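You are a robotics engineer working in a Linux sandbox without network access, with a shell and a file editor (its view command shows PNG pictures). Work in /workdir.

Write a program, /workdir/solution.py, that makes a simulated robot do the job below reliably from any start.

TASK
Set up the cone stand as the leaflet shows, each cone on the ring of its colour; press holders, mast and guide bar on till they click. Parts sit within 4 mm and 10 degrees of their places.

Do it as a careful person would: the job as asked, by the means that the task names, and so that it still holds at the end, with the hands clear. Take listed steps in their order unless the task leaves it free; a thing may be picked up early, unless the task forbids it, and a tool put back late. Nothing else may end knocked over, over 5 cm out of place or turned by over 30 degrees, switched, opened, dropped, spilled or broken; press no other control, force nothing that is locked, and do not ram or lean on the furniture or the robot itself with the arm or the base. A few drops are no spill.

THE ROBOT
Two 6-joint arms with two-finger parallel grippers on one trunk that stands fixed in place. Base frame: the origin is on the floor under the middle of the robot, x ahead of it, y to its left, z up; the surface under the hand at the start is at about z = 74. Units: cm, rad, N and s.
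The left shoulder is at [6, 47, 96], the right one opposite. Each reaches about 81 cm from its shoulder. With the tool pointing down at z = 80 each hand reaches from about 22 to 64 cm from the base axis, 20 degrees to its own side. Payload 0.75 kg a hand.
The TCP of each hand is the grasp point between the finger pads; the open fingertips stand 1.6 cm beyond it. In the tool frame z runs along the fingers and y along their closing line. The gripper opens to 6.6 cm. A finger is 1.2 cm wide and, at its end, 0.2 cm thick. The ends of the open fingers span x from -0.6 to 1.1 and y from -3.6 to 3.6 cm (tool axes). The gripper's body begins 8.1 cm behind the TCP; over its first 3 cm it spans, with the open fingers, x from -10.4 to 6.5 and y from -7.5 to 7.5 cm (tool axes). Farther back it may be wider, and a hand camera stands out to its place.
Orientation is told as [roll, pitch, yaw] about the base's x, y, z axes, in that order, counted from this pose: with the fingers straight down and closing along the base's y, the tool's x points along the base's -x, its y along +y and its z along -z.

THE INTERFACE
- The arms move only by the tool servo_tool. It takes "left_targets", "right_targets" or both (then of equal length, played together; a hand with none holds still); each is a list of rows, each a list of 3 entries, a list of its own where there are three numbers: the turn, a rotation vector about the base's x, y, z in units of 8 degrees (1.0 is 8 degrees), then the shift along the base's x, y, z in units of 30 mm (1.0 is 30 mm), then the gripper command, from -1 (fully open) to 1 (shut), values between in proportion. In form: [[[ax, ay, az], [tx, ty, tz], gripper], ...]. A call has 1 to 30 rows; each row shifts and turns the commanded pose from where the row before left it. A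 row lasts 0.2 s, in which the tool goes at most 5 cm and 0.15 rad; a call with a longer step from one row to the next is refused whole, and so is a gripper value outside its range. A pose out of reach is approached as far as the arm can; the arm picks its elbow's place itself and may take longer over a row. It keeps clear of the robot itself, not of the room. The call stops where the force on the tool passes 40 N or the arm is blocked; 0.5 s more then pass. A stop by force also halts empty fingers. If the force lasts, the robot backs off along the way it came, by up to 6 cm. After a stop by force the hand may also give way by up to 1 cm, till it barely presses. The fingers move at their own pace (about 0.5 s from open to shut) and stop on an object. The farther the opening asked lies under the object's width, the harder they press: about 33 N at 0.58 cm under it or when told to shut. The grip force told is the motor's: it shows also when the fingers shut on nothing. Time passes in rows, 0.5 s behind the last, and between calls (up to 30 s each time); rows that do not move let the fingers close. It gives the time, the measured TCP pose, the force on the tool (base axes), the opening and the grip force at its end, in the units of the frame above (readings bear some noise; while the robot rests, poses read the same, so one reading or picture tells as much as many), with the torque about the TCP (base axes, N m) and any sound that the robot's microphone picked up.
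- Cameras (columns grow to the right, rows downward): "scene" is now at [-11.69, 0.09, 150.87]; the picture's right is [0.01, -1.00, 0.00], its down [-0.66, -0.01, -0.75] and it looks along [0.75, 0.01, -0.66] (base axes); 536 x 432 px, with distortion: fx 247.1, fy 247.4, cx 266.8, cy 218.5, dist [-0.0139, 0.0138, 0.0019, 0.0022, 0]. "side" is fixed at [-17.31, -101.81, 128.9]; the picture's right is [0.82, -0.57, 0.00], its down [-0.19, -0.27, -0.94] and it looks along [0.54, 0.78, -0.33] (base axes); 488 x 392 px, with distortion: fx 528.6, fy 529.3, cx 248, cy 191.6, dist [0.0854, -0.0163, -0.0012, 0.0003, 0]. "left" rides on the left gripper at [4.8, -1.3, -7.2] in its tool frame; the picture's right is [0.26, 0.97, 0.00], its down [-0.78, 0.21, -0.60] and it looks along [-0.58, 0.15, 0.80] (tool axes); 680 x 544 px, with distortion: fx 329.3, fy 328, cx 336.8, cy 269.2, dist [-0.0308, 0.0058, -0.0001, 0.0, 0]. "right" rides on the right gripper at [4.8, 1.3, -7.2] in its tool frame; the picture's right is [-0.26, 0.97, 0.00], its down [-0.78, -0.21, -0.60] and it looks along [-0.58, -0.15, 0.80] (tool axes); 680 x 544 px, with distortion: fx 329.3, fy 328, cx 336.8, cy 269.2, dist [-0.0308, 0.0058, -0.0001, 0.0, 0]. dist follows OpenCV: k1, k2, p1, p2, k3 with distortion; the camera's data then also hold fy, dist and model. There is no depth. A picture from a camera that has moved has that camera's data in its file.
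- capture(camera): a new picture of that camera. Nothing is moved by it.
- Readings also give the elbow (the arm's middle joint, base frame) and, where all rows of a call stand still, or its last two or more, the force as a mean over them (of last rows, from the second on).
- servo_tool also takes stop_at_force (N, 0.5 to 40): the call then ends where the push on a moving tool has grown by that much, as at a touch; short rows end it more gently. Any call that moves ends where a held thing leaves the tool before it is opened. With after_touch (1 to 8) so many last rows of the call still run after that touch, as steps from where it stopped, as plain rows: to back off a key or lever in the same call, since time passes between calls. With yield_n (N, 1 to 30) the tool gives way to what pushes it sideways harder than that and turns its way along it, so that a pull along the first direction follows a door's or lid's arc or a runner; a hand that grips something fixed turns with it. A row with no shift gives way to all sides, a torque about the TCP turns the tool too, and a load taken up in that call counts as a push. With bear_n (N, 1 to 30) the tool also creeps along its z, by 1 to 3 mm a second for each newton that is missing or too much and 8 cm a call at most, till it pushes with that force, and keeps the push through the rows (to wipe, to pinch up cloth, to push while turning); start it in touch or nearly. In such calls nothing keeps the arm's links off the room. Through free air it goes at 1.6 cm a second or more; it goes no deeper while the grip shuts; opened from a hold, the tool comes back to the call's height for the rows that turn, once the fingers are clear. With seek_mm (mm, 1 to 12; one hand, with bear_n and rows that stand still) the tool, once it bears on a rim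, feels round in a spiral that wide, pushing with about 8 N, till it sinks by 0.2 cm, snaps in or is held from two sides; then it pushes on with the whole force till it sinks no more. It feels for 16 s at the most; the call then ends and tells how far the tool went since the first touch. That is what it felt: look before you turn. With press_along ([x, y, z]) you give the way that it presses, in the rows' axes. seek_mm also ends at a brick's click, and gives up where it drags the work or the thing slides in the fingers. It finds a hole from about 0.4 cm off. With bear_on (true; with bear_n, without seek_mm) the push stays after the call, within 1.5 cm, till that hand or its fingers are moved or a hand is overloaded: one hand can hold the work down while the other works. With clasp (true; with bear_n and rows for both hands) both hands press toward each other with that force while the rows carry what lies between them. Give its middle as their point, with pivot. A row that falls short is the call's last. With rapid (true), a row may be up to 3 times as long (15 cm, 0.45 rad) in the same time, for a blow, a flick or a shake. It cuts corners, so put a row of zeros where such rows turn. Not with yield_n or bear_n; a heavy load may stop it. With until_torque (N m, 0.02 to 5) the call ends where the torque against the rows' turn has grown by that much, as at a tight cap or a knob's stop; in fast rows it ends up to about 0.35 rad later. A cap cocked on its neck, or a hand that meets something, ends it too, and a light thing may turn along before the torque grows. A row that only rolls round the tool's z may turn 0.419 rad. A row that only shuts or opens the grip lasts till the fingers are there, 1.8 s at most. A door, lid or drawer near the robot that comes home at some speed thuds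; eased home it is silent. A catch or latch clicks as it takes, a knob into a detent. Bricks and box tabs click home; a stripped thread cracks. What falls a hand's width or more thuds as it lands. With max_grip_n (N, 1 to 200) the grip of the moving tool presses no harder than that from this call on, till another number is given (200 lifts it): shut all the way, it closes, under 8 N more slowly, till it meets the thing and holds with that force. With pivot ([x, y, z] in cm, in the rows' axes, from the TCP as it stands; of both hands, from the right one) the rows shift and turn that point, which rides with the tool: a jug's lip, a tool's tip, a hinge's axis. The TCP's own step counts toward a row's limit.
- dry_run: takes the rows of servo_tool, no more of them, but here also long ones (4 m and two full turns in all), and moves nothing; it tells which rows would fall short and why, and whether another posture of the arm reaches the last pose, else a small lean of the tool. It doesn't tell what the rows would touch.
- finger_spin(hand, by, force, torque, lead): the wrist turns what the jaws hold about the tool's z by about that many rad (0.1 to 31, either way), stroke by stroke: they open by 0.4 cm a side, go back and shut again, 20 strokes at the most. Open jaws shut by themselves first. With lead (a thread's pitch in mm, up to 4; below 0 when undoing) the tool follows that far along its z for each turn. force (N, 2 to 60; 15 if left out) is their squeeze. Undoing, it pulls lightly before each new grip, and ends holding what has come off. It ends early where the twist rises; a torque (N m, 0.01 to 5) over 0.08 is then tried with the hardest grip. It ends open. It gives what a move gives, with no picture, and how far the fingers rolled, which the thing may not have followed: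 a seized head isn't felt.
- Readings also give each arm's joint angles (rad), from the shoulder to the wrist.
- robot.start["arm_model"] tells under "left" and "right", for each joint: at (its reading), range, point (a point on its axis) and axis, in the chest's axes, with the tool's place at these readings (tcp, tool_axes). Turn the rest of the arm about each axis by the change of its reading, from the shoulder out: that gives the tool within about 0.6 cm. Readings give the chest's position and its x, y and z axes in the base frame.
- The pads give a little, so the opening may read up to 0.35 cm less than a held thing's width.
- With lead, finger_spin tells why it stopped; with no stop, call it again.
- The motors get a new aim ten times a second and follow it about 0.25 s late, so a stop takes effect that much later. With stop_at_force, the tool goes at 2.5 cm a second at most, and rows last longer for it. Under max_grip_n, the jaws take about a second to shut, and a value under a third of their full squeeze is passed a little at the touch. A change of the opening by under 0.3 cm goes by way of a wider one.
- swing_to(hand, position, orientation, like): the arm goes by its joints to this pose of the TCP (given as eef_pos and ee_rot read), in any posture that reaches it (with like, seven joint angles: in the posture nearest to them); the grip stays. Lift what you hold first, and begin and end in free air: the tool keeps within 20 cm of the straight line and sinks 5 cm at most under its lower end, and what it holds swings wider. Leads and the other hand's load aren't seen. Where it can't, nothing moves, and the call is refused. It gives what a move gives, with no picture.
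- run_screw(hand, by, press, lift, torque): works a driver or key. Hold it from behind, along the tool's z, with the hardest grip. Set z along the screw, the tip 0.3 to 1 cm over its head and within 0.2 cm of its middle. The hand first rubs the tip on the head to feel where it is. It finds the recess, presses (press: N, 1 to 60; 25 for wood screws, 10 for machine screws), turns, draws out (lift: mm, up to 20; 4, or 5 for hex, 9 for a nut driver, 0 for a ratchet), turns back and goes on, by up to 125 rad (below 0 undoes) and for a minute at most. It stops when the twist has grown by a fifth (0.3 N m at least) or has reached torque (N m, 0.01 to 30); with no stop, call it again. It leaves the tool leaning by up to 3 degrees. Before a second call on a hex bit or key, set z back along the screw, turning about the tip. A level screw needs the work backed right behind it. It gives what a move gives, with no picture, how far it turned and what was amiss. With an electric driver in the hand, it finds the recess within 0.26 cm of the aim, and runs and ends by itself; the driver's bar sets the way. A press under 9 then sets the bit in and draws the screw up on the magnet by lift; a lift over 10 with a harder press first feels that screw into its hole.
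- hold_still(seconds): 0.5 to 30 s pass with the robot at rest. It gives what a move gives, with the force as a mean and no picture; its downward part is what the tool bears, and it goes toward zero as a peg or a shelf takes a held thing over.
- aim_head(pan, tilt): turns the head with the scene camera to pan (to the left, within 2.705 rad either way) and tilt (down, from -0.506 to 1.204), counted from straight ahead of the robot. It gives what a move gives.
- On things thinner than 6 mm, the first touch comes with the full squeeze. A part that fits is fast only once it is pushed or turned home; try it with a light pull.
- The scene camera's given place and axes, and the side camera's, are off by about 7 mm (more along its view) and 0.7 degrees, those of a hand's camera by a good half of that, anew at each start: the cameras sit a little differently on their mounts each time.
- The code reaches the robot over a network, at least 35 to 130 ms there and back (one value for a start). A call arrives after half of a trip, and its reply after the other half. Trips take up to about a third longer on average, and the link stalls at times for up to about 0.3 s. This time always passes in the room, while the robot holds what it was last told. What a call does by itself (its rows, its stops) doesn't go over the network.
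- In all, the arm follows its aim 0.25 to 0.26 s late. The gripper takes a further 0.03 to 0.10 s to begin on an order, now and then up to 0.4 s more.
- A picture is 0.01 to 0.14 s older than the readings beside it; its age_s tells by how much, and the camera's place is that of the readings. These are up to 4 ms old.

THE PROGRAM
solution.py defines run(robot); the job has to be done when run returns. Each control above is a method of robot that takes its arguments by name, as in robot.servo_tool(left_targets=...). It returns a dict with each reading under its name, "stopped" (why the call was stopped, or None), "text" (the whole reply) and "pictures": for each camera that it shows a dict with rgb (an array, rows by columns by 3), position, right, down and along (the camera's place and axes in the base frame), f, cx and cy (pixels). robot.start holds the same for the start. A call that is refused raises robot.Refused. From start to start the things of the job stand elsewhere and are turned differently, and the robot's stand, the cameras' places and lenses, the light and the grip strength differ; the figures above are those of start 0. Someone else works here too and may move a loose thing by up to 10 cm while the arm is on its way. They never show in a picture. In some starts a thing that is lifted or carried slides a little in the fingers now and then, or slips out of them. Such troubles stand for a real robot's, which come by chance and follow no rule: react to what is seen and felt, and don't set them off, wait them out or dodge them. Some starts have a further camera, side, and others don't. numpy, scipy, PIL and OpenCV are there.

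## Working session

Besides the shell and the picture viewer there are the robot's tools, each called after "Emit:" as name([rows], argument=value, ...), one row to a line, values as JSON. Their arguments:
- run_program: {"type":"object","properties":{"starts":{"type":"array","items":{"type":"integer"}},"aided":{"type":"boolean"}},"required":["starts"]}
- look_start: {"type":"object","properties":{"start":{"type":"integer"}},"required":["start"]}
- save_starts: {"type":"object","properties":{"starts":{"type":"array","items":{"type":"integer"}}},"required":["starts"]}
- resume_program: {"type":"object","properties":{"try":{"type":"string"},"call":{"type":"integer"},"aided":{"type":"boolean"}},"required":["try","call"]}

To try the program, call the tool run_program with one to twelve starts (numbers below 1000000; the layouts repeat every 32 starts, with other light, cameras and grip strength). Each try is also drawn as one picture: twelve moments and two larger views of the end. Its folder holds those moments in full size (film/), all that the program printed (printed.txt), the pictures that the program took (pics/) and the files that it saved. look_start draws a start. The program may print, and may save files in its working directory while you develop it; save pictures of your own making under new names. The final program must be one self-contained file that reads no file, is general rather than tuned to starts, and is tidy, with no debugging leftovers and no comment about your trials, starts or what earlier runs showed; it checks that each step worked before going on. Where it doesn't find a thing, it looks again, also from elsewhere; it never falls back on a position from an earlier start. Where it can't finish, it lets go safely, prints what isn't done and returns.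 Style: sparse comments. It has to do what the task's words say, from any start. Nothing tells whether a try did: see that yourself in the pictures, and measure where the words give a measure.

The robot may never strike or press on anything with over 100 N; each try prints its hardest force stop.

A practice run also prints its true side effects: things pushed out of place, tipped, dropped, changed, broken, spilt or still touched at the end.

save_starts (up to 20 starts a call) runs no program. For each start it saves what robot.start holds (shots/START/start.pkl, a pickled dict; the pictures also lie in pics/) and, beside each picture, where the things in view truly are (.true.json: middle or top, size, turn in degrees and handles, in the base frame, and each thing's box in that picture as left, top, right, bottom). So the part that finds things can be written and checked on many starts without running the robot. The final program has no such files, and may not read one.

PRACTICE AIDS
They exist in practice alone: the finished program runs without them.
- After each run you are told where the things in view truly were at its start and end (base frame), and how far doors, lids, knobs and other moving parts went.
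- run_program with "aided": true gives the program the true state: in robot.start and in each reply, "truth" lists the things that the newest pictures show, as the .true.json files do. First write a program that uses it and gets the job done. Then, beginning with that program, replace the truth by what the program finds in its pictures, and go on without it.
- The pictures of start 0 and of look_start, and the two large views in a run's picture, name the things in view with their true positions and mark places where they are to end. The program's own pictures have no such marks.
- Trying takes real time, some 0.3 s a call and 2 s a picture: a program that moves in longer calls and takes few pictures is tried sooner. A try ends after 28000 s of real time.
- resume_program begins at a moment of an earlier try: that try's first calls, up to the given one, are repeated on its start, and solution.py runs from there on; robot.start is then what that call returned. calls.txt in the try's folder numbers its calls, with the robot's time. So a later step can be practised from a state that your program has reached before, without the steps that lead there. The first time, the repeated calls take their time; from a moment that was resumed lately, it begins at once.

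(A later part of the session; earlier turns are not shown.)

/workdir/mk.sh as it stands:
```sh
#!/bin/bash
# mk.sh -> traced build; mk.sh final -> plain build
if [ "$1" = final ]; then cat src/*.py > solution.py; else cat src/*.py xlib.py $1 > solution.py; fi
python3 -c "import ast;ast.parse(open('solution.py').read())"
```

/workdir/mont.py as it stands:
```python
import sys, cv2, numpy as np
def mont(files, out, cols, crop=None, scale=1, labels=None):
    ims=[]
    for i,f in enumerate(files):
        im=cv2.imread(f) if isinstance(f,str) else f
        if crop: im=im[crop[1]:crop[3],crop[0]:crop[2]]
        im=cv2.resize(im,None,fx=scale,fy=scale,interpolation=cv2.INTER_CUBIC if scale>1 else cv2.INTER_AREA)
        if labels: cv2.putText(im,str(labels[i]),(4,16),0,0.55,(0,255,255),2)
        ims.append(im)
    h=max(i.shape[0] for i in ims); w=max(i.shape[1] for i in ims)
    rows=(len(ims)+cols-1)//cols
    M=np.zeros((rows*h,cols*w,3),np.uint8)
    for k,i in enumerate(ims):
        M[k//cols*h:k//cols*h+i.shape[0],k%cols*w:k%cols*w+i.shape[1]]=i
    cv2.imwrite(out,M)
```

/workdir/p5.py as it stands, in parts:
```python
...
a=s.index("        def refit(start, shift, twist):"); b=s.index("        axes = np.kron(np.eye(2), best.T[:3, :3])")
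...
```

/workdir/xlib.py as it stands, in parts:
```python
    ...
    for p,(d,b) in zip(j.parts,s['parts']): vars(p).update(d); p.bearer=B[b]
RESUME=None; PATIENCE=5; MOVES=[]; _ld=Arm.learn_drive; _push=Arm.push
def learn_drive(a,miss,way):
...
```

Emit:
run_program(starts=[100,101,102,103,105,106,107,110,112,124,129,131])

```text
start 100: the program ran to its end; ended at 715 s after 290 calls; force stops 0; side effects: none; picture: runs/031_start100/film.png
truly, at the start (base frame, cm): overlock cone middle [33.2, -17.9, 80.6], turned 55.0 degrees; overlock cone middle [54.5, 23.8, 80.6], turned -133.0 degrees; overlock cone middle [46.4, -28.0, 80.6], turned -118.0 degrees; overlock cone middle [72.3, 22.5, 76.4], turned 99.0 degrees; cone holder middle [47.2, 32.3, 76.1], turned 66.0 degrees; cone holder middle [40.3, 22.8, 77.4], turned 134.0 degrees; cone holder middle [61.0, -35.3, 77.4], turned -159.0 degrees; cone holder middle [36.9, -38.2, 76.1], turned 28.0 degrees; stand mast middle [42.5, -4.4, 76.6], turned -117.0 degrees; guide bar middle [31.2, 18.2, 74.9], turned 86.0 degrees; cone stand board middle [47.5, -4.5, 75.3], turned -90.0 degrees; stand base middle [53.0, -4.5, 78.3], turned -90.0 degrees
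truly, at the end (base frame, cm): overlock cone middle [53.1, 7.5, 83.1], turned 40.0 degrees; overlock cone middle [53.1, 0.2, 83.1], turned 133.0 degrees; overlock cone middle [53.1, -9.3, 83.1], turned -10.0 degrees; overlock cone middle [52.9, -16.4, 83.1], turned 118.0 degrees; cone holder middle [53.0, 7.5, 79.6], turned 125.0 degrees; cone holder middle [53.0, 0.3, 79.6], turned -28.0 degrees; cone holder middle [53.0, -16.5, 79.6], turned -101.0 degrees; cone holder middle [53.0, -9.3, 79.6], turned -164.0 degrees; stand mast middle [53.0, -4.5, 90.3], turned 89.0 degrees; guide bar middle [53.0, -4.5, 102.8], turned 91.0 degrees
The cone stand is set up.

start 101: the program ran to its end; ended at 678 s after 284 calls; force stops 0; side effects: none; picture: runs/031_start101/film.png
truly, at the start (base frame, cm): overlock cone middle [56.9, -27.1, 80.6], turned -91.0 degrees; overlock cone middle [45.5, 25.7, 80.6], turned 81.0 degrees; overlock cone middle [41.6, -29.8, 80.6], turned -161.0 degrees; overlock cone middle [66.3, 28.3, 76.4], turned -104.0 degrees; cone holder middle [27.7, 20.9, 77.4], turned 149.0 degrees; cone holder middle [48.8, 36.5, 76.1], turned -11.0 degrees; cone holder middle [38.5, -19.0, 77.4], turned -90.0 degrees; cone holder middle [27.7, -25.6, 77.4], turned 28.0 degrees; stand mast middle [37.5, 0.6, 76.6], turned -123.0 degrees; guide bar middle [32.1, -4.1, 76.4], turned -96.0 degrees; cone stand board middle [42.5, 0.5, 75.3], turned -90.0 degrees; stand base middle [48.0, 0.5, 78.3], turned -90.0 degrees; cone stand leaflet middle [72.1, 0.6, 87.3], turned -82.0 degrees
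truly, at the end (base frame, cm): overlock cone middle [48.0, 12.6, 83.2], turned 30.0 degrees; overlock cone middle [48.0, 5.2, 83.2], turned -132.0 degrees; overlock cone middle [48.0, -4.2, 83.1], turned -32.0 degrees; overlock cone middle [48.0, -11.4, 83.1], turned 22.0 degrees; cone holder middle [48.0, 5.3, 79.7], turned -90.0 degrees; cone holder middle [48.0, -4.3, 79.6], turned 44.0 degrees; cone holder middle [48.0, -11.5, 79.6], turned 157.0 degrees; stand mast middle [48.0, 0.5, 90.3], turned 88.0 degrees; guide bar middle [48.0, 0.5, 102.8], turned -90.0 degrees
The cone stand is set up.

start 102: the program ran to its end; ended at 801 s after 325 calls; force stops 0; side effects: none; picture: runs/031_start102/film.png
truly, at the start (base frame, cm): overlock cone middle [59.7, -26.9, 80.6], turned -83.0 degrees; overlock cone middle [50.1, 31.2, 80.6], turned -89.0 degrees; overlock cone middle [46.2, -33.4, 79.3], turned 101.0 degrees; overlock cone middle [57.7, 39.2, 76.4], turned -173.0 degrees; cone holder middle [36.7, 32.1, 77.0], turned 83.0 degrees; cone holder middle [42.0, -0.1, 77.4], turned -81.0 degrees; cone holder middle [54.7, -35.3, 76.1], turned -16.0 degrees; cone holder middle [37.0, -33.3, 76.1], turned 138.0 degrees; stand mast middle [47.5, 0.6, 76.6], turned -119.0 degrees; guide bar middle [46.2, -19.2, 76.1], turned 0.0 degrees; cone stand board middle [52.5, 0.5, 75.3], turned -90.0 degrees; stand base middle [58.0, 0.5, 78.3], turned -90.0 degrees
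truly, at the end (base frame, cm): overlock cone middle [58.0, 12.3, 83.1], turned -12.0 degrees; overlock cone middle [57.8, 5.0, 83.1], turned -28.0 degrees; overlock cone middle [57.7, -4.6, 83.1], turned -101.0 degrees; overlock cone middle [57.5, -11.7, 83.1], turned 177.0 degrees; cone holder middle [57.9, 12.3, 79.6], turned -76.0 degrees; cone holder middle [57.8, 5.1, 79.6], turned -36.0 degrees; cone holder middle [57.5, -11.7, 79.6], turned -92.0 degrees; cone holder middle [57.6, -4.5, 79.6], turned -74.0 degrees; stand mast middle [57.7, 0.3, 90.3], turned -92.0 degrees; guide bar middle [57.7, 0.3, 102.8], turned -92.0 degrees
Trouble: the right hand was held up
Trouble: the red cone slipped out of the hand
The cone stand is set up.

start 103: the program ran to its end; ended at 691 s after 279 calls; force stops 0; side effects: none; picture: runs/031_start103/film.png
truly, at the start (base frame, cm): overlock cone middle [61.6, -21.6, 80.6], turned 48.0 degrees; overlock cone middle [43.6, 40.9, 79.3], turned 69.0 degrees; overlock cone middle [48.3, -29.2, 79.3], turned -60.0 degrees; overlock cone middle [58.2, 45.5, 76.3], turned -168.0 degrees; cone holder middle [41.6, 26.4, 77.4], turned 29.0 degrees; cone holder middle [30.5, 29.0, 76.8], turned 179.0 degrees; cone holder middle [39.1, -30.2, 76.1], turned 14.0 degrees; cone holder middle [35.6, -14.8, 77.4], turned 98.0 degrees; stand mast middle [42.5, 5.6, 76.6], turned -122.0 degrees; guide bar middle [36.7, 5.5, 76.3], turned -90.0 degrees; cone stand board middle [47.5, 5.5, 75.3], turned -90.0 degrees; stand base middle [53.0, 5.5, 78.3], turned -90.0 degrees
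truly, at the end (base frame, cm): overlock cone middle [52.8, 17.5, 83.1], turned 120.0 degrees; overlock cone middle [52.9, 10.1, 83.1], turned -69.0 degrees; overlock cone middle [52.8, 0.6, 83.2], turned 109.0 degrees; overlock cone middle [52.9, -6.6, 83.1], turned -53.0 degrees; cone holder middle [53.0, 17.5, 79.6], turned -31.0 degrees; cone holder middle [52.9, 10.3, 79.6], turned -68.0 degrees; cone holder middle [52.9, -6.5, 79.6], turned 105.0 degrees; cone holder middle [52.9, 0.7, 79.7], turned -123.0 degrees; stand mast middle [52.9, 5.5, 90.3], turned -91.0 degrees; guide bar middle [52.9, 5.5, 102.8], turned -90.0 degrees
The cone stand is set up.

start 105: the program ran to its end; ended at 676 s after 286 calls; force stops 0; side effects: none; picture: runs/031_start105/film.png
truly, at the start (base frame, cm): overlock cone middle [54.8, -37.0, 80.6], turned -47.0 degrees; overlock cone middle [49.0, 29.6, 76.3], turned -13.0 degrees; overlock cone middle [37.4, -28.0, 80.6], turned 102.0 degrees; overlock cone middle [60.0, 30.8, 76.4], turned 176.0 degrees; cone holder middle [44.4, 10.7, 77.4], turned 1.0 degrees; cone holder middle [34.5, 9.7, 77.4], turned 38.0 degrees; cone holder middle [39.7, -44.4, 76.1], turned -156.0 degrees; cone holder middle [48.2, -44.9, 76.1], turned 95.0 degrees; stand mast middle [42.5, -9.4, 76.6], turned -116.0 degrees; guide bar middle [34.8, -8.4, 76.1], turned -90.0 degrees; cone stand board middle [47.5, -9.5, 75.3], turned -90.0 degrees; stand base middle [53.0, -9.5, 78.3], turned -90.0 degrees; cone stand leaflet middle [77.3, -0.7, 87.3], turned -89.0 degrees
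truly, at the end (base frame, cm): overlock cone middle [53.1, 2.6, 83.1], turned 111.0 degrees; overlock cone middle [52.9, -4.8, 83.1], turned -96.0 degrees; overlock cone middle [52.9, -14.3, 83.2], turned 56.0 degrees; overlock cone middle [53.0, -21.6, 83.1], turned 33.0 degrees; cone holder middle [53.0, 2.5, 79.6], turned 57.0 degrees; cone holder middle [53.0, -4.7, 79.6], turned 20.0 degrees; cone holder middle [53.0, -14.3, 79.7], turned 125.0 degrees; cone holder middle [53.0, -21.5, 79.6], turned 63.0 degrees; stand mast middle [53.0, -9.5, 90.3], turned 89.0 degrees; guide bar middle [53.0, -9.5, 102.8], turned -90.0 degrees
The cone stand is set up.

start 106: the program ran to its end; ended at 663 s after 267 calls; force stops 0; side effects: none; picture: runs/031_start106/film.png
truly, at the start (base frame, cm): overlock cone middle [39.4, -45.4, 79.3], turned 130.0 degrees; overlock cone middle [36.9, 12.5, 80.6], turned -36.0 degrees; overlock cone middle [51.5, -30.9, 80.6], turned 155.0 degrees; overlock cone middle [51.8, 16.8, 80.6], turned -85.0 degrees; cone holder middle [28.4, 9.7, 77.4], turned -23.0 degrees; cone holder middle [44.6, 25.9, 76.1], turned 83.0 degrees; cone holder middle [33.3, -30.0, 77.4], turned -76.0 degrees; cone holder middle [50.7, -40.1, 77.4], turned -92.0 degrees; stand mast middle [37.5, -9.4, 76.6], turned -120.0 degrees; guide bar middle [31.7, -9.5, 76.3], turned -90.0 degrees; cone stand board middle [42.5, -9.5, 75.3], turned -90.0 degrees; stand base middle [48.0, -9.5, 78.3], turned -90.0 degrees
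truly, at the end (base frame, cm): overlock cone middle [47.9, 2.4, 83.1], turned 82.0 degrees; overlock cone middle [48.0, -4.8, 83.1], turned 39.0 degrees; overlock cone middle [47.9, -14.2, 83.1], turned 154.0 degrees; overlock cone middle [47.9, -21.5, 83.1], turned -75.0 degrees; cone holder middle [48.0, -4.7, 79.6], turned -50.0 degrees; cone holder middle [48.0, 2.5, 79.6], turned 145.0 degrees; cone holder middle [48.0, -14.3, 79.6], turned -138.0 degrees; cone holder middle [48.0, -21.5, 79.6], turned 88.0 degrees; stand mast middle [48.0, -9.5, 90.3], turned 89.0 degrees; guide bar middle [48.0, -9.5, 102.8], turned 91.0 degrees
The cone stand is set up.

start 107: the program ran to its end; ended at 796 s after 327 calls; force stops 0; side effects: none; picture: runs/031_start107/film.png
truly, at the start (base frame, cm): overlock cone middle [62.4, -44.4, 76.4], turned 176.0 degrees; overlock cone middle [40.0, 16.0, 80.6], turned -107.0 degrees; overlock cone middle [53.4, -40.6, 79.3], turned -77.0 degrees; overlock cone middle [58.6, 29.9, 79.3], turned -156.0 degrees; cone holder middle [47.2, 24.4, 77.4], turned -159.0 degrees; cone holder middle [37.3, 28.0, 76.9], turned -116.0 degrees; cone holder middle [53.4, -33.3, 77.4], turned 1.0 degrees; cone holder middle [66.4, -16.7, 77.4], turned 91.0 degrees; stand mast middle [47.5, -4.4, 76.6], turned -111.0 degrees; guide bar middle [38.0, -2.5, 76.1], turned 78.0 degrees; cone stand board middle [52.5, -4.5, 75.3], turned -90.0 degrees; stand base middle [58.0, -4.5, 78.3], turned -90.0 degrees
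truly, at the end (base frame, cm): overlock cone middle [57.9, 7.6, 83.1], turned -22.0 degrees; overlock cone middle [57.9, 0.4, 83.1], turned -135.0 degrees; overlock cone middle [57.9, -9.3, 83.1], turned -169.0 degrees; overlock cone middle [58.1, -16.5, 83.1], turned 146.0 degrees; cone holder middle [58.0, 7.5, 79.6], turned -110.0 degrees; cone holder middle [58.0, 0.3, 79.6], turned 69.0 degrees; cone holder middle [58.0, -9.3, 79.6], turned 122.0 degrees; cone holder middle [58.0, -16.5, 79.6], turned 89.0 degrees; stand mast middle [58.0, -4.5, 90.3], turned 92.0 degrees; guide bar middle [58.0, -4.5, 102.8], turned 91.0 degrees
Trouble: the mast wasn't where the other hand expected it
The cone stand is set up.

start 110: the program ran to its end; ended at 774 s after 302 calls; force stops 2, the hardest at 40 N; side effects: ts cone yellow on the floor; picture: runs/031_start110/film.png
truly, at the start (base frame, cm): overlock cone middle [55.9, -14.7, 80.6], turned 90.0 degrees; overlock cone middle [52.8, 39.8, 79.3], turned 28.0 degrees; overlock cone middle [40.6, -12.4, 80.6], turned -147.0 degrees; overlock cone middle [43.6, 27.1, 80.6], turned 68.0 degrees; cone holder middle [37.7, 38.4, 76.8], turned -35.0 degrees; cone holder middle [55.8, 25.1, 77.4], turned 177.0 degrees; cone holder middle [35.7, -20.6, 76.8], turned -70.0 degrees; cone holder middle [47.3, -28.0, 76.1], turned 34.0 degrees; stand mast middle [47.5, 5.6, 76.6], turned -110.0 degrees; guide bar middle [37.7, 6.5, 76.1], turned -90.0 degrees; cone stand board middle [52.5, 5.5, 75.3], turned -90.0 degrees; stand base middle [58.0, 5.5, 78.3], turned -90.0 degrees
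truly, at the end (base frame, cm): overlock cone middle [37.6, -17.3, 2.4], turned -176.0 degrees; overlock cone middle [58.1, 10.3, 83.1], turned 110.0 degrees; overlock cone middle [58.2, 0.6, 83.2], turned -95.0 degrees; overlock cone middle [58.1, -6.6, 83.2], turned 125.0 degrees; cone holder middle [58.1, 10.4, 79.6], turned 111.0 degrees; cone holder middle [58.1, 17.6, 79.6], turned -137.0 degrees; cone holder middle [58.1, 0.8, 79.7], turned 162.0 degrees; cone holder middle [58.1, -6.4, 79.7], turned -86.0 degrees; stand mast middle [47.5, 5.6, 76.6], turned -125.0 degrees; guide bar middle [37.7, 6.5, 76.1], turned -90.0 degrees
Trouble: the yellow cone wasn't seen in the other hand
Trouble: the yellow cone wasn't seen in the other hand
Trouble: the yellow cone wasn't seen in the other hand
Trouble: the right arm was stopped: stopped in row 7 (right hand): the force on the tool passed its limit at 40 N (the readings are from after the stop); the commanded pose is now the measured one
Trouble: the right arm was stopped: stopped in row 6 (right hand): the force on the tool passed its limit at 40 N (the readings are from after the stop); the commanded pose is now the measured one
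Trouble: the yellow cone slipped out of the hand
Trouble: the yellow cone wasn't found
Trouble: the yellow cone wasn't found
Not fitted: the yellow cone, the mast, the guide bar

start 112: the program ran to its end; ended at 749 s after 307 calls; force stops 0; side effects: none; picture: runs/031_start112/film.png
truly, at the start (base frame, cm): overlock cone middle [47.0, -40.2, 76.4], turned 176.0 degrees; overlock cone middle [39.3, 37.3, 79.3], turned -29.0 degrees; overlock cone middle [56.4, -29.4, 80.6], turned -3.0 degrees; overlock cone middle [58.8, 28.3, 80.6], turned -10.0 degrees; cone holder middle [30.2, 30.2, 76.7], turned 73.0 degrees; cone holder middle [40.0, 18.4, 77.4], turned -47.0 degrees; cone holder middle [37.3, -17.8, 77.4], turned -98.0 degrees; cone holder middle [48.1, -23.4, 77.4], turned 163.0 degrees; stand mast middle [42.5, 0.6, 76.6], turned -123.0 degrees; guide bar middle [36.7, 0.5, 76.3], turned -90.0 degrees; cone stand board middle [47.5, 0.5, 75.3], turned -90.0 degrees; stand base middle [53.0, 0.5, 78.3], turned -90.0 degrees
truly, at the end (base frame, cm): overlock cone middle [52.9, 12.4, 83.1], turned 9.0 degrees; overlock cone middle [53.0, 5.2, 83.1], turned 36.0 degrees; overlock cone middle [53.0, -4.4, 83.1], turned -16.0 degrees; overlock cone middle [53.0, -11.6, 83.1], turned 23.0 degrees; cone holder middle [53.0, 12.5, 79.6], turned 142.0 degrees; cone holder middle [53.0, 5.3, 79.6], turned 43.0 degrees; cone holder middle [53.0, -4.3, 79.6], turned 172.0 degrees; cone holder middle [53.0, -11.5, 79.6], turned -78.0 degrees; stand mast middle [53.0, 0.5, 90.3], turned 88.0 degrees; guide bar middle [53.0, 0.5, 102.8], turned -90.0 degrees
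The cone stand is set up.

start 124: the program ran to its end; ended at 725 s after 302 calls; force stops 0; side effects: none; picture: runs/031_start124/film.png
truly, at the start (base frame, cm): overlock cone middle [70.4, -16.3, 76.4], turned 92.0 degrees; overlock cone middle [54.5, 31.4, 80.6], turned 85.0 degrees; overlock cone middle [44.5, -24.1, 79.3], turned -24.0 degrees; overlock cone middle [50.2, 45.7, 79.3], turned -71.0 degrees; cone holder middle [38.5, 33.4, 77.4], turned -104.0 degrees; cone holder middle [61.9, 40.0, 77.4], turned 12.0 degrees; cone holder middle [51.9, -11.3, 77.4], turned 100.0 degrees; cone holder middle [32.8, -7.0, 77.4], turned -5.0 degrees; stand mast middle [42.5, 10.6, 76.6], turned -120.0 degrees; guide bar middle [31.6, 12.8, 74.9], turned -90.0 degrees; cone stand board middle [47.5, 10.5, 75.3], turned -90.0 degrees; stand base middle [53.0, 10.5, 78.3], turned -90.0 degrees
truly, at the end (base frame, cm): overlock cone middle [53.0, 22.4, 83.1], turned -104.0 degrees; overlock cone middle [53.0, 15.2, 83.1], turned 87.0 degrees; overlock cone middle [53.1, 5.7, 83.1], turned -114.0 degrees; overlock cone middle [53.1, -1.4, 83.1], turned -10.0 degrees; cone holder middle [53.0, 22.5, 79.6], turned 77.0 degrees; cone holder middle [53.0, 15.3, 79.6], turned 25.0 degrees; cone holder middle [53.1, -1.5, 79.6], turned 141.0 degrees; cone holder middle [53.1, 5.7, 79.6], turned -30.0 degrees; stand mast middle [53.1, 10.5, 90.3], turned -91.0 degrees; guide bar middle [53.1, 10.5, 102.8], turned 90.0 degrees
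The cone stand is set up.

start 129: the program ran to its end; ended at 792 s after 326 calls; force stops 0; side effects: none; picture: runs/031_start129/film.png
truly, at the start (base frame, cm): overlock cone middle [62.1, -34.6, 76.4], turned 31.0 degrees; overlock cone middle [46.6, 24.7, 79.3], turned 136.0 degrees; overlock cone middle [31.9, -34.9, 80.6], turned -96.0 degrees; overlock cone middle [37.7, 25.0, 79.3], turned -10.0 degrees; cone holder middle [40.7, 11.3, 77.4], turned 179.0 degrees; cone holder middle [28.1, 9.6, 77.4], turned -52.0 degrees; cone holder middle [35.4, -44.7, 76.1], turned -34.0 degrees; cone holder middle [46.7, -43.5, 76.1], turned -85.0 degrees; stand mast middle [32.5, -9.4, 76.6], turned -115.0 degrees; guide bar middle [26.7, -9.5, 76.3], turned -90.0 degrees; cone stand board middle [37.5, -9.5, 75.3], turned -90.0 degrees; stand base middle [43.0, -9.5, 78.3], turned -90.0 degrees; cone stand leaflet middle [65.8, -2.5, 87.3], turned -91.0 degrees
truly, at the end (base frame, cm): overlock cone middle [42.9, 2.6, 83.1], turned -140.0 degrees; overlock cone middle [42.8, -4.5, 83.1], turned 20.0 degrees; overlock cone middle [43.0, -14.3, 83.1], turned 114.0 degrees; overlock cone middle [42.8, -21.4, 83.1], turned 77.0 degrees; cone holder middle [42.9, 2.6, 79.6], turned -78.0 degrees; cone holder middle [42.9, -4.6, 79.6], turned 46.0 degrees; cone holder middle [42.9, -14.2, 79.6], turned -64.0 degrees; cone holder middle [43.0, -21.4, 79.6], turned -53.0 degrees; stand mast middle [42.9, -9.4, 90.3], turned 89.0 degrees; guide bar middle [42.9, -9.4, 102.8], turned -90.0 degrees
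The cone stand is set up.

start 131: the program ran to its end; ended at 739 s after 304 calls; force stops 0; side effects: none; picture: runs/031_start131/film.png
truly, at the start (base frame, cm): overlock cone middle [44.8, -35.4, 76.4], turned 17.0 degrees; overlock cone middle [51.0, 26.1, 80.6], turned 155.0 degrees; overlock cone middle [62.5, -30.3, 76.3], turned 48.0 degrees; overlock cone middle [30.1, 41.4, 79.3], turned -37.0 degrees; cone holder middle [52.9, 34.6, 77.4], turned -75.0 degrees; cone holder middle [42.5, 34.1, 77.4], turned 142.0 degrees; cone holder middle [44.7, -17.8, 77.4], turned 106.0 degrees; cone holder middle [28.3, -20.3, 77.4], turned -172.0 degrees; stand mast middle [37.5, 5.6, 76.6], turned -119.0 degrees; guide bar middle [29.5, 13.3, 76.1], turned -88.0 degrees; cone stand board middle [42.5, 5.5, 75.3], turned -90.0 degrees; stand base middle [48.0, 5.5, 78.3], turned -90.0 degrees
truly, at the end (base frame, cm): overlock cone middle [48.1, 17.5, 83.2], turned 60.0 degrees; overlock cone middle [48.0, 10.2, 83.1], turned -83.0 degrees; overlock cone middle [47.9, 0.7, 83.1], turned 64.0 degrees; overlock cone middle [47.9, -6.5, 83.1], turned 5.0 degrees; cone holder middle [48.0, 10.2, 79.6], turned -128.0 degrees; cone holder middle [48.0, -6.6, 79.6], turned 79.0 degrees; cone holder middle [48.0, 0.6, 79.6], turned 92.0 degrees; stand mast middle [48.0, 5.4, 90.3], turned -92.0 degrees; guide bar middle [48.0, 5.4, 102.8], turned -91.0 degrees
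Trouble: no grip on the guide bar
The cone stand is set up.
```

View /workdir/runs/031_start110/film.png

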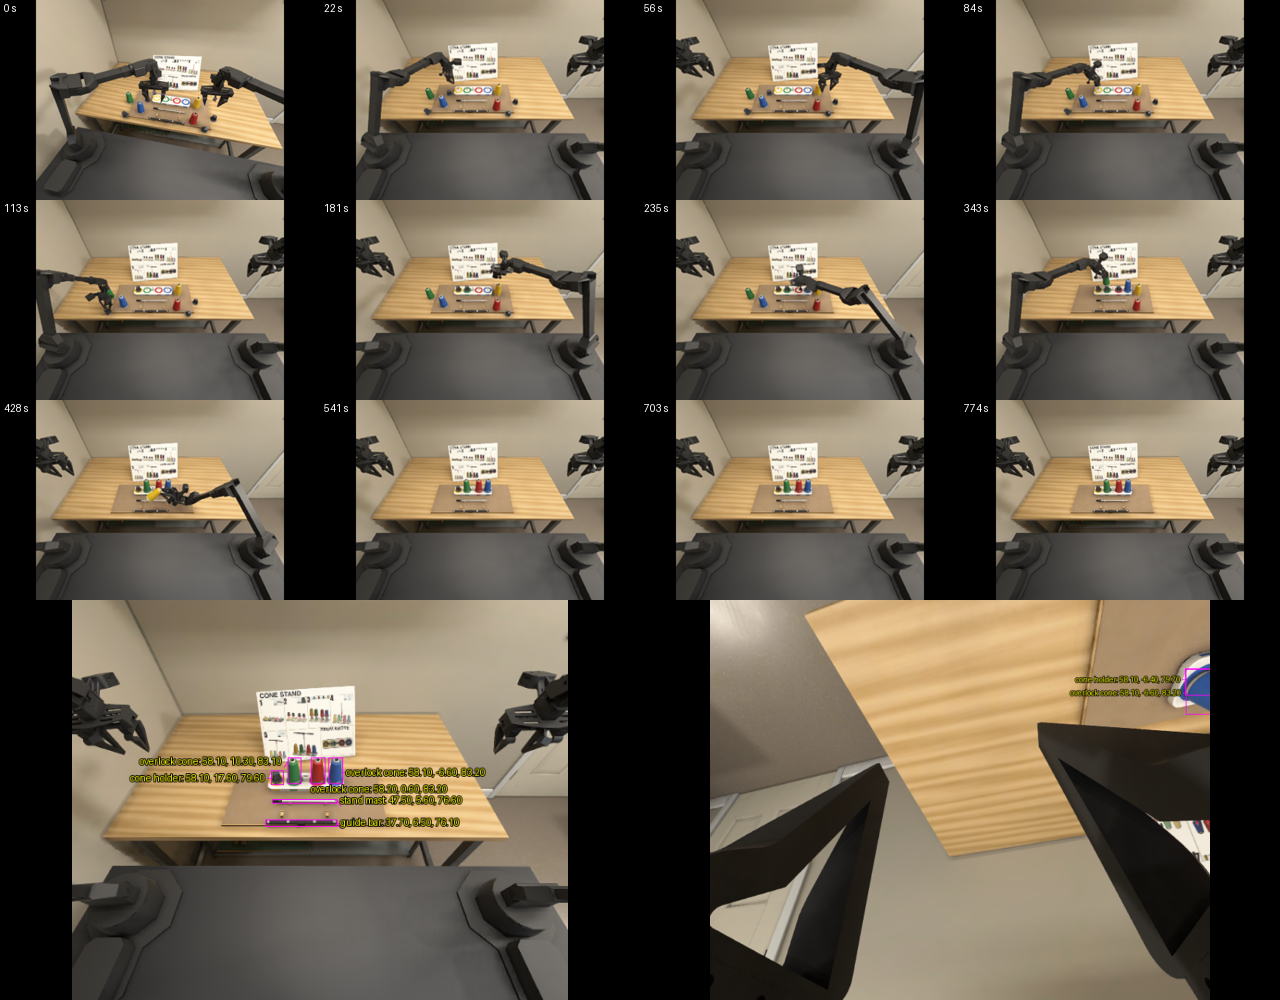

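```bash
cd /workdir; ls runs/031_start110/pics | grep png | tr '\n' ' '; cat runs/031_start110/printed.txt | cut -c1-100
```

```text
000_left.png 000_right.png 000_scene.png 000_side.png 005_scene.png 008_left.png 011_left.png 016_right.png 018_right.png 022_scene.png 025_right.png 028_right.png 032_left.png 035_left.png 041_left.png 044_left.png 049_left.png 059_left.png 065_left.png 069_left.png 074_left.png 085_right.png 088_right.png 093_right.png 097_right.png 102_right.png 111_right.png 117_right.png 121_right.png 125_right.png 137_left.png 142_left.png 146_left.png 148_right.png 158_right.png 163_left.png 167_left.png 172_left.png 175_left.png 179_left.png 184_left.png 187_left.png 192_left.png 194_left.png 201_left.png 206_left.png 210_right.png 215_right.png 218_right.png 220_left.png 221_right.png 224_right.png 227_left.png 228_right.png 231_right.png 233_left.png 234_right.png 239_right.png 242_right.png 245_right.png 248_right.png 255_scene.png 257_right.png 259_right.png 262_left.png 264_left.png 269_right.png 271_right.png 273_right.png 275_right.png 277_right.png 279_right.png 282_right.png 284_right.png 288_left.png 290_left.png 292_left.png 294_left.png 297_left.png 299_left.png 302_right.png 305_scene.png 307_right.png 310_left.png 312_left.png 314_left.png 316_left.png 321_right.png 323_right.png 325_right.png 327_right.png 329_right.png 331_right.png 336_left.png 338_left.png 340_left.png 342_left.png 344_left.png 346_left.png Trouble: the yellow cone wasn't seen in the other hand
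Trouble: the yellow cone wasn't seen in the other hand
Trouble: the yellow cone wasn't seen in the other hand
Trouble: the right arm was stopped: stopped in row 7 (right hand): the force on the tool passed its 
Trouble: the right arm was stopped: stopped in row 6 (right hand): the force on the tool passed its 
Trouble: the yellow cone slipped out of the hand
Trouble: the yellow cone wasn't found
Trouble: the yellow cone wasn't found
Not fitted: the yellow cone, the mast, the guide bar
```

```bash
cd /workdir && cat > pv.py <<'EOF'
import sys,cv2,glob
from mont import mont
run=sys.argv[1]; ims=[];lab=[]
for n in sys.argv[2].split(','):
    f=glob.glob(f'runs/{run}/pics/{int(n):03d}_*.png')[0]; im=cv2.imread(f)
    if 'scene' not in f: im=cv2.rotate(im,cv2.ROTATE_180)
    z=float(sys.argv[3]) if len(sys.argv)>3 else .68
    ims.append(cv2.resize(im,None,fx=z,fy=z,interpolation=cv2.INTER_AREA)); lab.append(f.split('/')[-1][:-4])
mont(ims,'v/a.png',int(sys.argv[4]) if len(sys.argv)>4 else 4,labels=lab)
EOF
python3 pv.py 031_start110 210,215,218,220,221,224,227,228,231,233,234,239,242,245,248,255
```

```text
(no output)
```

View /workdir/v/a.png

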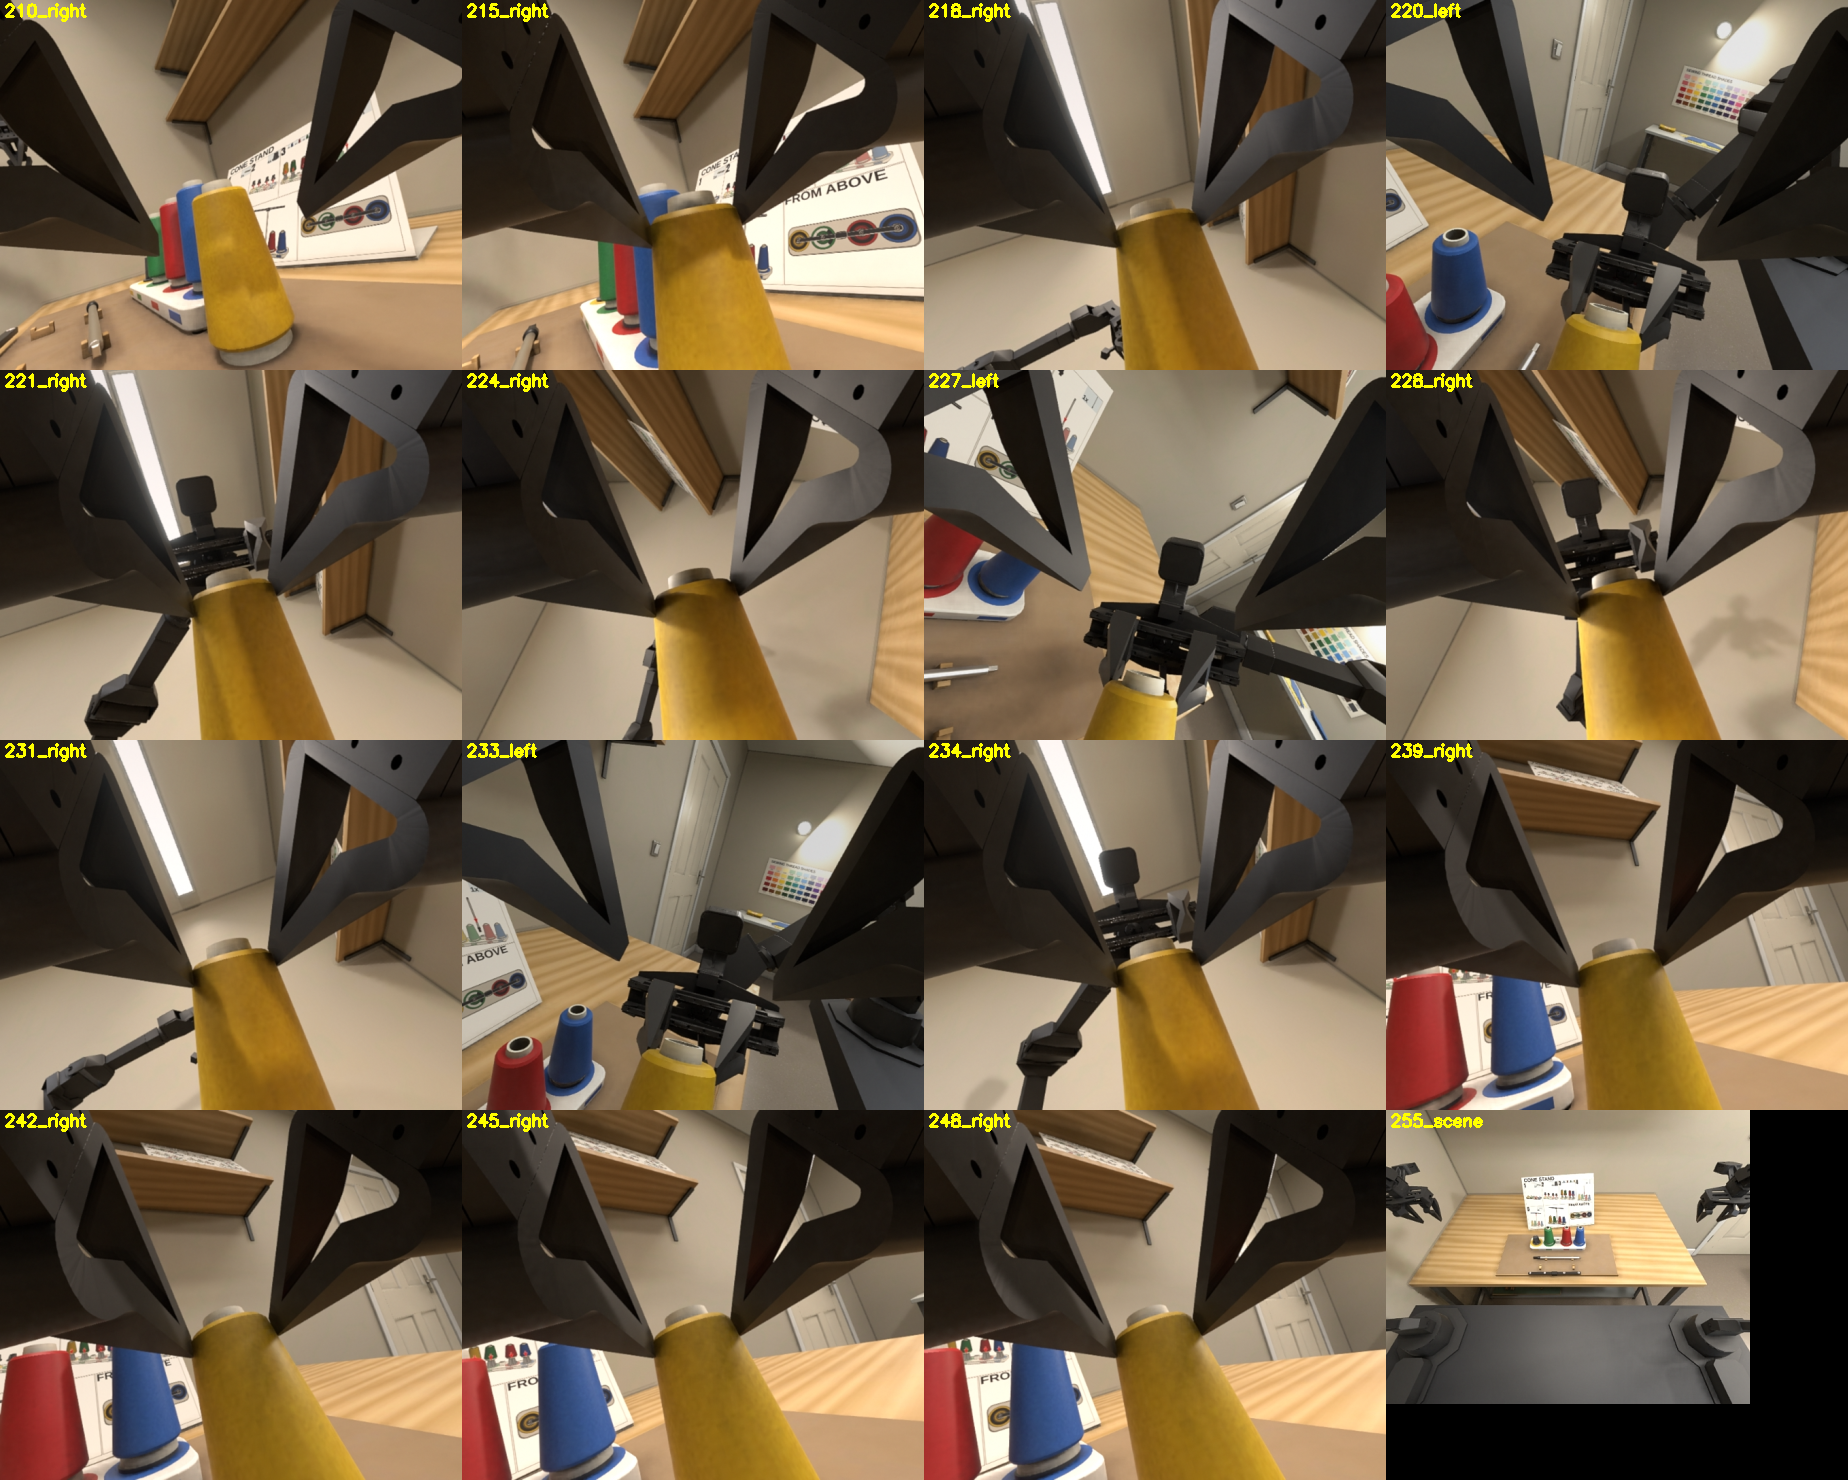

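```bash
cd /workdir && sed -i 's/RESUME=None; PATIENCE=5;/RESUME=None;/' xlib.py && ./mk.sh && echo built
```

```text
built
```

Emit:
run_program(starts=[110,102,107,131], aided=true)

```text
start 110: the program ran to its end; ended at 727 s after 308 calls; force stops 0; side effects: none; picture: runs/032_start110/film.png
truly, at the start (base frame, cm): overlock cone middle [55.9, -14.7, 80.6], turned 90.0 degrees; overlock cone middle [52.8, 39.8, 79.3], turned 28.0 degrees; overlock cone middle [40.6, -12.4, 80.6], turned -147.0 degrees; overlock cone middle [43.6, 27.1, 80.6], turned 68.0 degrees; cone holder middle [37.7, 38.4, 76.8], turned -35.0 degrees; cone holder middle [55.8, 25.1, 77.4], turned 177.0 degrees; cone holder middle [35.7, -20.6, 76.8], turned -70.0 degrees; cone holder middle [47.3, -28.0, 76.1], turned 34.0 degrees; stand mast middle [47.5, 5.6, 76.6], turned -110.0 degrees; guide bar middle [37.7, 6.5, 76.1], turned -90.0 degrees; cone stand board middle [52.5, 5.5, 75.3], turned -90.0 degrees; stand base middle [58.0, 5.5, 78.3], turned -90.0 degrees
truly, at the end (base frame, cm): overlock cone middle [58.0, 17.5, 83.1], turned -153.0 degrees; overlock cone middle [57.9, 10.3, 83.1], turned 107.0 degrees; overlock cone middle [58.0, 0.8, 83.1], turned 98.0 degrees; overlock cone middle [58.0, -6.5, 83.1], turned 124.0 degrees; cone holder middle [58.0, 10.3, 79.6], turned 109.0 degrees; cone holder middle [58.0, 17.5, 79.6], turned -135.0 degrees; cone holder middle [58.0, 0.7, 79.6], turned 156.0 degrees; cone holder middle [58.0, -6.5, 79.6], turned 115.0 degrees; stand mast middle [58.0, 5.5, 90.3], turned -90.0 degrees; guide bar middle [58.0, 5.5, 102.8], turned -89.0 degrees
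The cone stand is set up.
sim 728 real 928 cpu 72 looks 76 fmax 12

start 102: the program ran to its end; ended at 786 s after 319 calls; force stops 0; side effects: none; picture: runs/032_start102/film.png
truly, at the start (base frame, cm): overlock cone middle [59.7, -26.9, 80.6], turned -83.0 degrees; overlock cone middle [50.1, 31.2, 80.6], turned -89.0 degrees; overlock cone middle [46.2, -33.4, 79.3], turned 101.0 degrees; overlock cone middle [57.7, 39.2, 76.4], turned -173.0 degrees; cone holder middle [36.7, 32.1, 77.0], turned 83.0 degrees; cone holder middle [42.0, -0.1, 77.4], turned -81.0 degrees; cone holder middle [54.7, -35.3, 76.1], turned -16.0 degrees; cone holder middle [37.0, -33.3, 76.1], turned 138.0 degrees; stand mast middle [47.5, 0.6, 76.6], turned -119.0 degrees; guide bar middle [46.2, -19.2, 76.1], turned 0.0 degrees; cone stand board middle [52.5, 0.5, 75.3], turned -90.0 degrees; stand base middle [58.0, 0.5, 78.3], turned -90.0 degrees
truly, at the end (base frame, cm): overlock cone middle [58.0, 12.4, 83.1], turned 6.0 degrees; overlock cone middle [58.1, 5.2, 83.1], turned -31.0 degrees; overlock cone middle [57.9, -4.3, 83.1], turned -106.0 degrees; overlock cone middle [57.8, -11.6, 83.1], turned 173.0 degrees; cone holder middle [58.0, 12.5, 79.6], turned -78.0 degrees; cone holder middle [58.0, 5.3, 79.6], turned -34.0 degrees; cone holder middle [58.0, -11.5, 79.6], turned -49.0 degrees; cone holder middle [58.0, -4.3, 79.6], turned 105.0 degrees; stand mast middle [58.0, 0.5, 90.3], turned 90.0 degrees; guide bar middle [58.0, 0.5, 102.8], turned 89.0 degrees
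The cone stand is set up.
sim 786 real 973 cpu 79 looks 82 fmax 19

start 107: the program ran to its end; ended at 644 s after 281 calls; force stops 0; side effects: none; picture: runs/032_start107/film.png
truly, at the start (base frame, cm): overlock cone middle [62.4, -44.4, 76.4], turned 176.0 degrees; overlock cone middle [40.0, 16.0, 80.6], turned -107.0 degrees; overlock cone middle [53.4, -40.6, 79.3], turned -77.0 degrees; overlock cone middle [58.6, 29.9, 79.3], turned -156.0 degrees; cone holder middle [47.2, 24.4, 77.4], turned -159.0 degrees; cone holder middle [37.3, 28.0, 76.9], turned -116.0 degrees; cone holder middle [53.4, -33.3, 77.4], turned 1.0 degrees; cone holder middle [66.4, -16.7, 77.4], turned 91.0 degrees; stand mast middle [47.5, -4.4, 76.6], turned -111.0 degrees; guide bar middle [38.0, -2.5, 76.1], turned 78.0 degrees; cone stand board middle [52.5, -4.5, 75.3], turned -90.0 degrees; stand base middle [58.0, -4.5, 78.3], turned -90.0 degrees
truly, at the end (base frame, cm): overlock cone middle [58.0, 7.5, 83.1], turned -40.0 degrees; overlock cone middle [58.0, 0.4, 83.1], turned -144.0 degrees; overlock cone middle [58.1, -9.3, 83.1], turned -161.0 degrees; overlock cone middle [58.2, -16.4, 83.1], turned 104.0 degrees; cone holder middle [58.0, 7.5, 79.6], turned -113.0 degrees; cone holder middle [58.0, 0.3, 79.6], turned 85.0 degrees; cone holder middle [58.1, -9.3, 79.6], turned 102.0 degrees; cone holder middle [58.1, -16.5, 79.6], turned 94.0 degrees; stand mast middle [58.0, -4.5, 90.3], turned 92.0 degrees; guide bar middle [58.0, -4.5, 102.8], turned -90.0 degrees
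The cone stand is set up.
sim 644 real 825 cpu 59 looks 72 fmax 12

start 131: the program ran to its end; ended at 724 s after 295 calls; force stops 0; side effects: none; picture: runs/032_start131/film.png
truly, at the start (base frame, cm): overlock cone middle [44.8, -35.4, 76.4], turned 17.0 degrees; overlock cone middle [51.0, 26.1, 80.6], turned 155.0 degrees; overlock cone middle [62.5, -30.3, 76.3], turned 48.0 degrees; overlock cone middle [30.1, 41.4, 79.3], turned -37.0 degrees; cone holder middle [52.9, 34.6, 77.4], turned -75.0 degrees; cone holder middle [42.5, 34.1, 77.4], turned 142.0 degrees; cone holder middle [44.7, -17.8, 77.4], turned 106.0 degrees; cone holder middle [28.3, -20.3, 77.4], turned -172.0 degrees; stand mast middle [37.5, 5.6, 76.6], turned -119.0 degrees; guide bar middle [29.5, 13.3, 76.1], turned -88.0 degrees; cone stand board middle [42.5, 5.5, 75.3], turned -90.0 degrees; stand base middle [48.0, 5.5, 78.3], turned -90.0 degrees
truly, at the end (base frame, cm): overlock cone middle [47.9, 17.6, 83.1], turned 58.0 degrees; overlock cone middle [47.7, 10.3, 83.2], turned -69.0 degrees; overlock cone middle [47.8, 0.8, 83.2], turned 65.0 degrees; overlock cone middle [47.8, -6.5, 83.1], turned -1.0 degrees; cone holder middle [47.8, 17.5, 79.6], turned -37.0 degrees; cone holder middle [47.9, -6.5, 79.6], turned 19.0 degrees; cone holder middle [47.9, 0.7, 79.7], turned 96.0 degrees; stand mast middle [47.9, 5.5, 90.3], turned -90.0 degrees; guide bar middle [47.9, 5.5, 102.8], turned 89.0 degrees
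The cone stand is set up.
sim 724 real 914 cpu 77 looks 71 fmax 10
```

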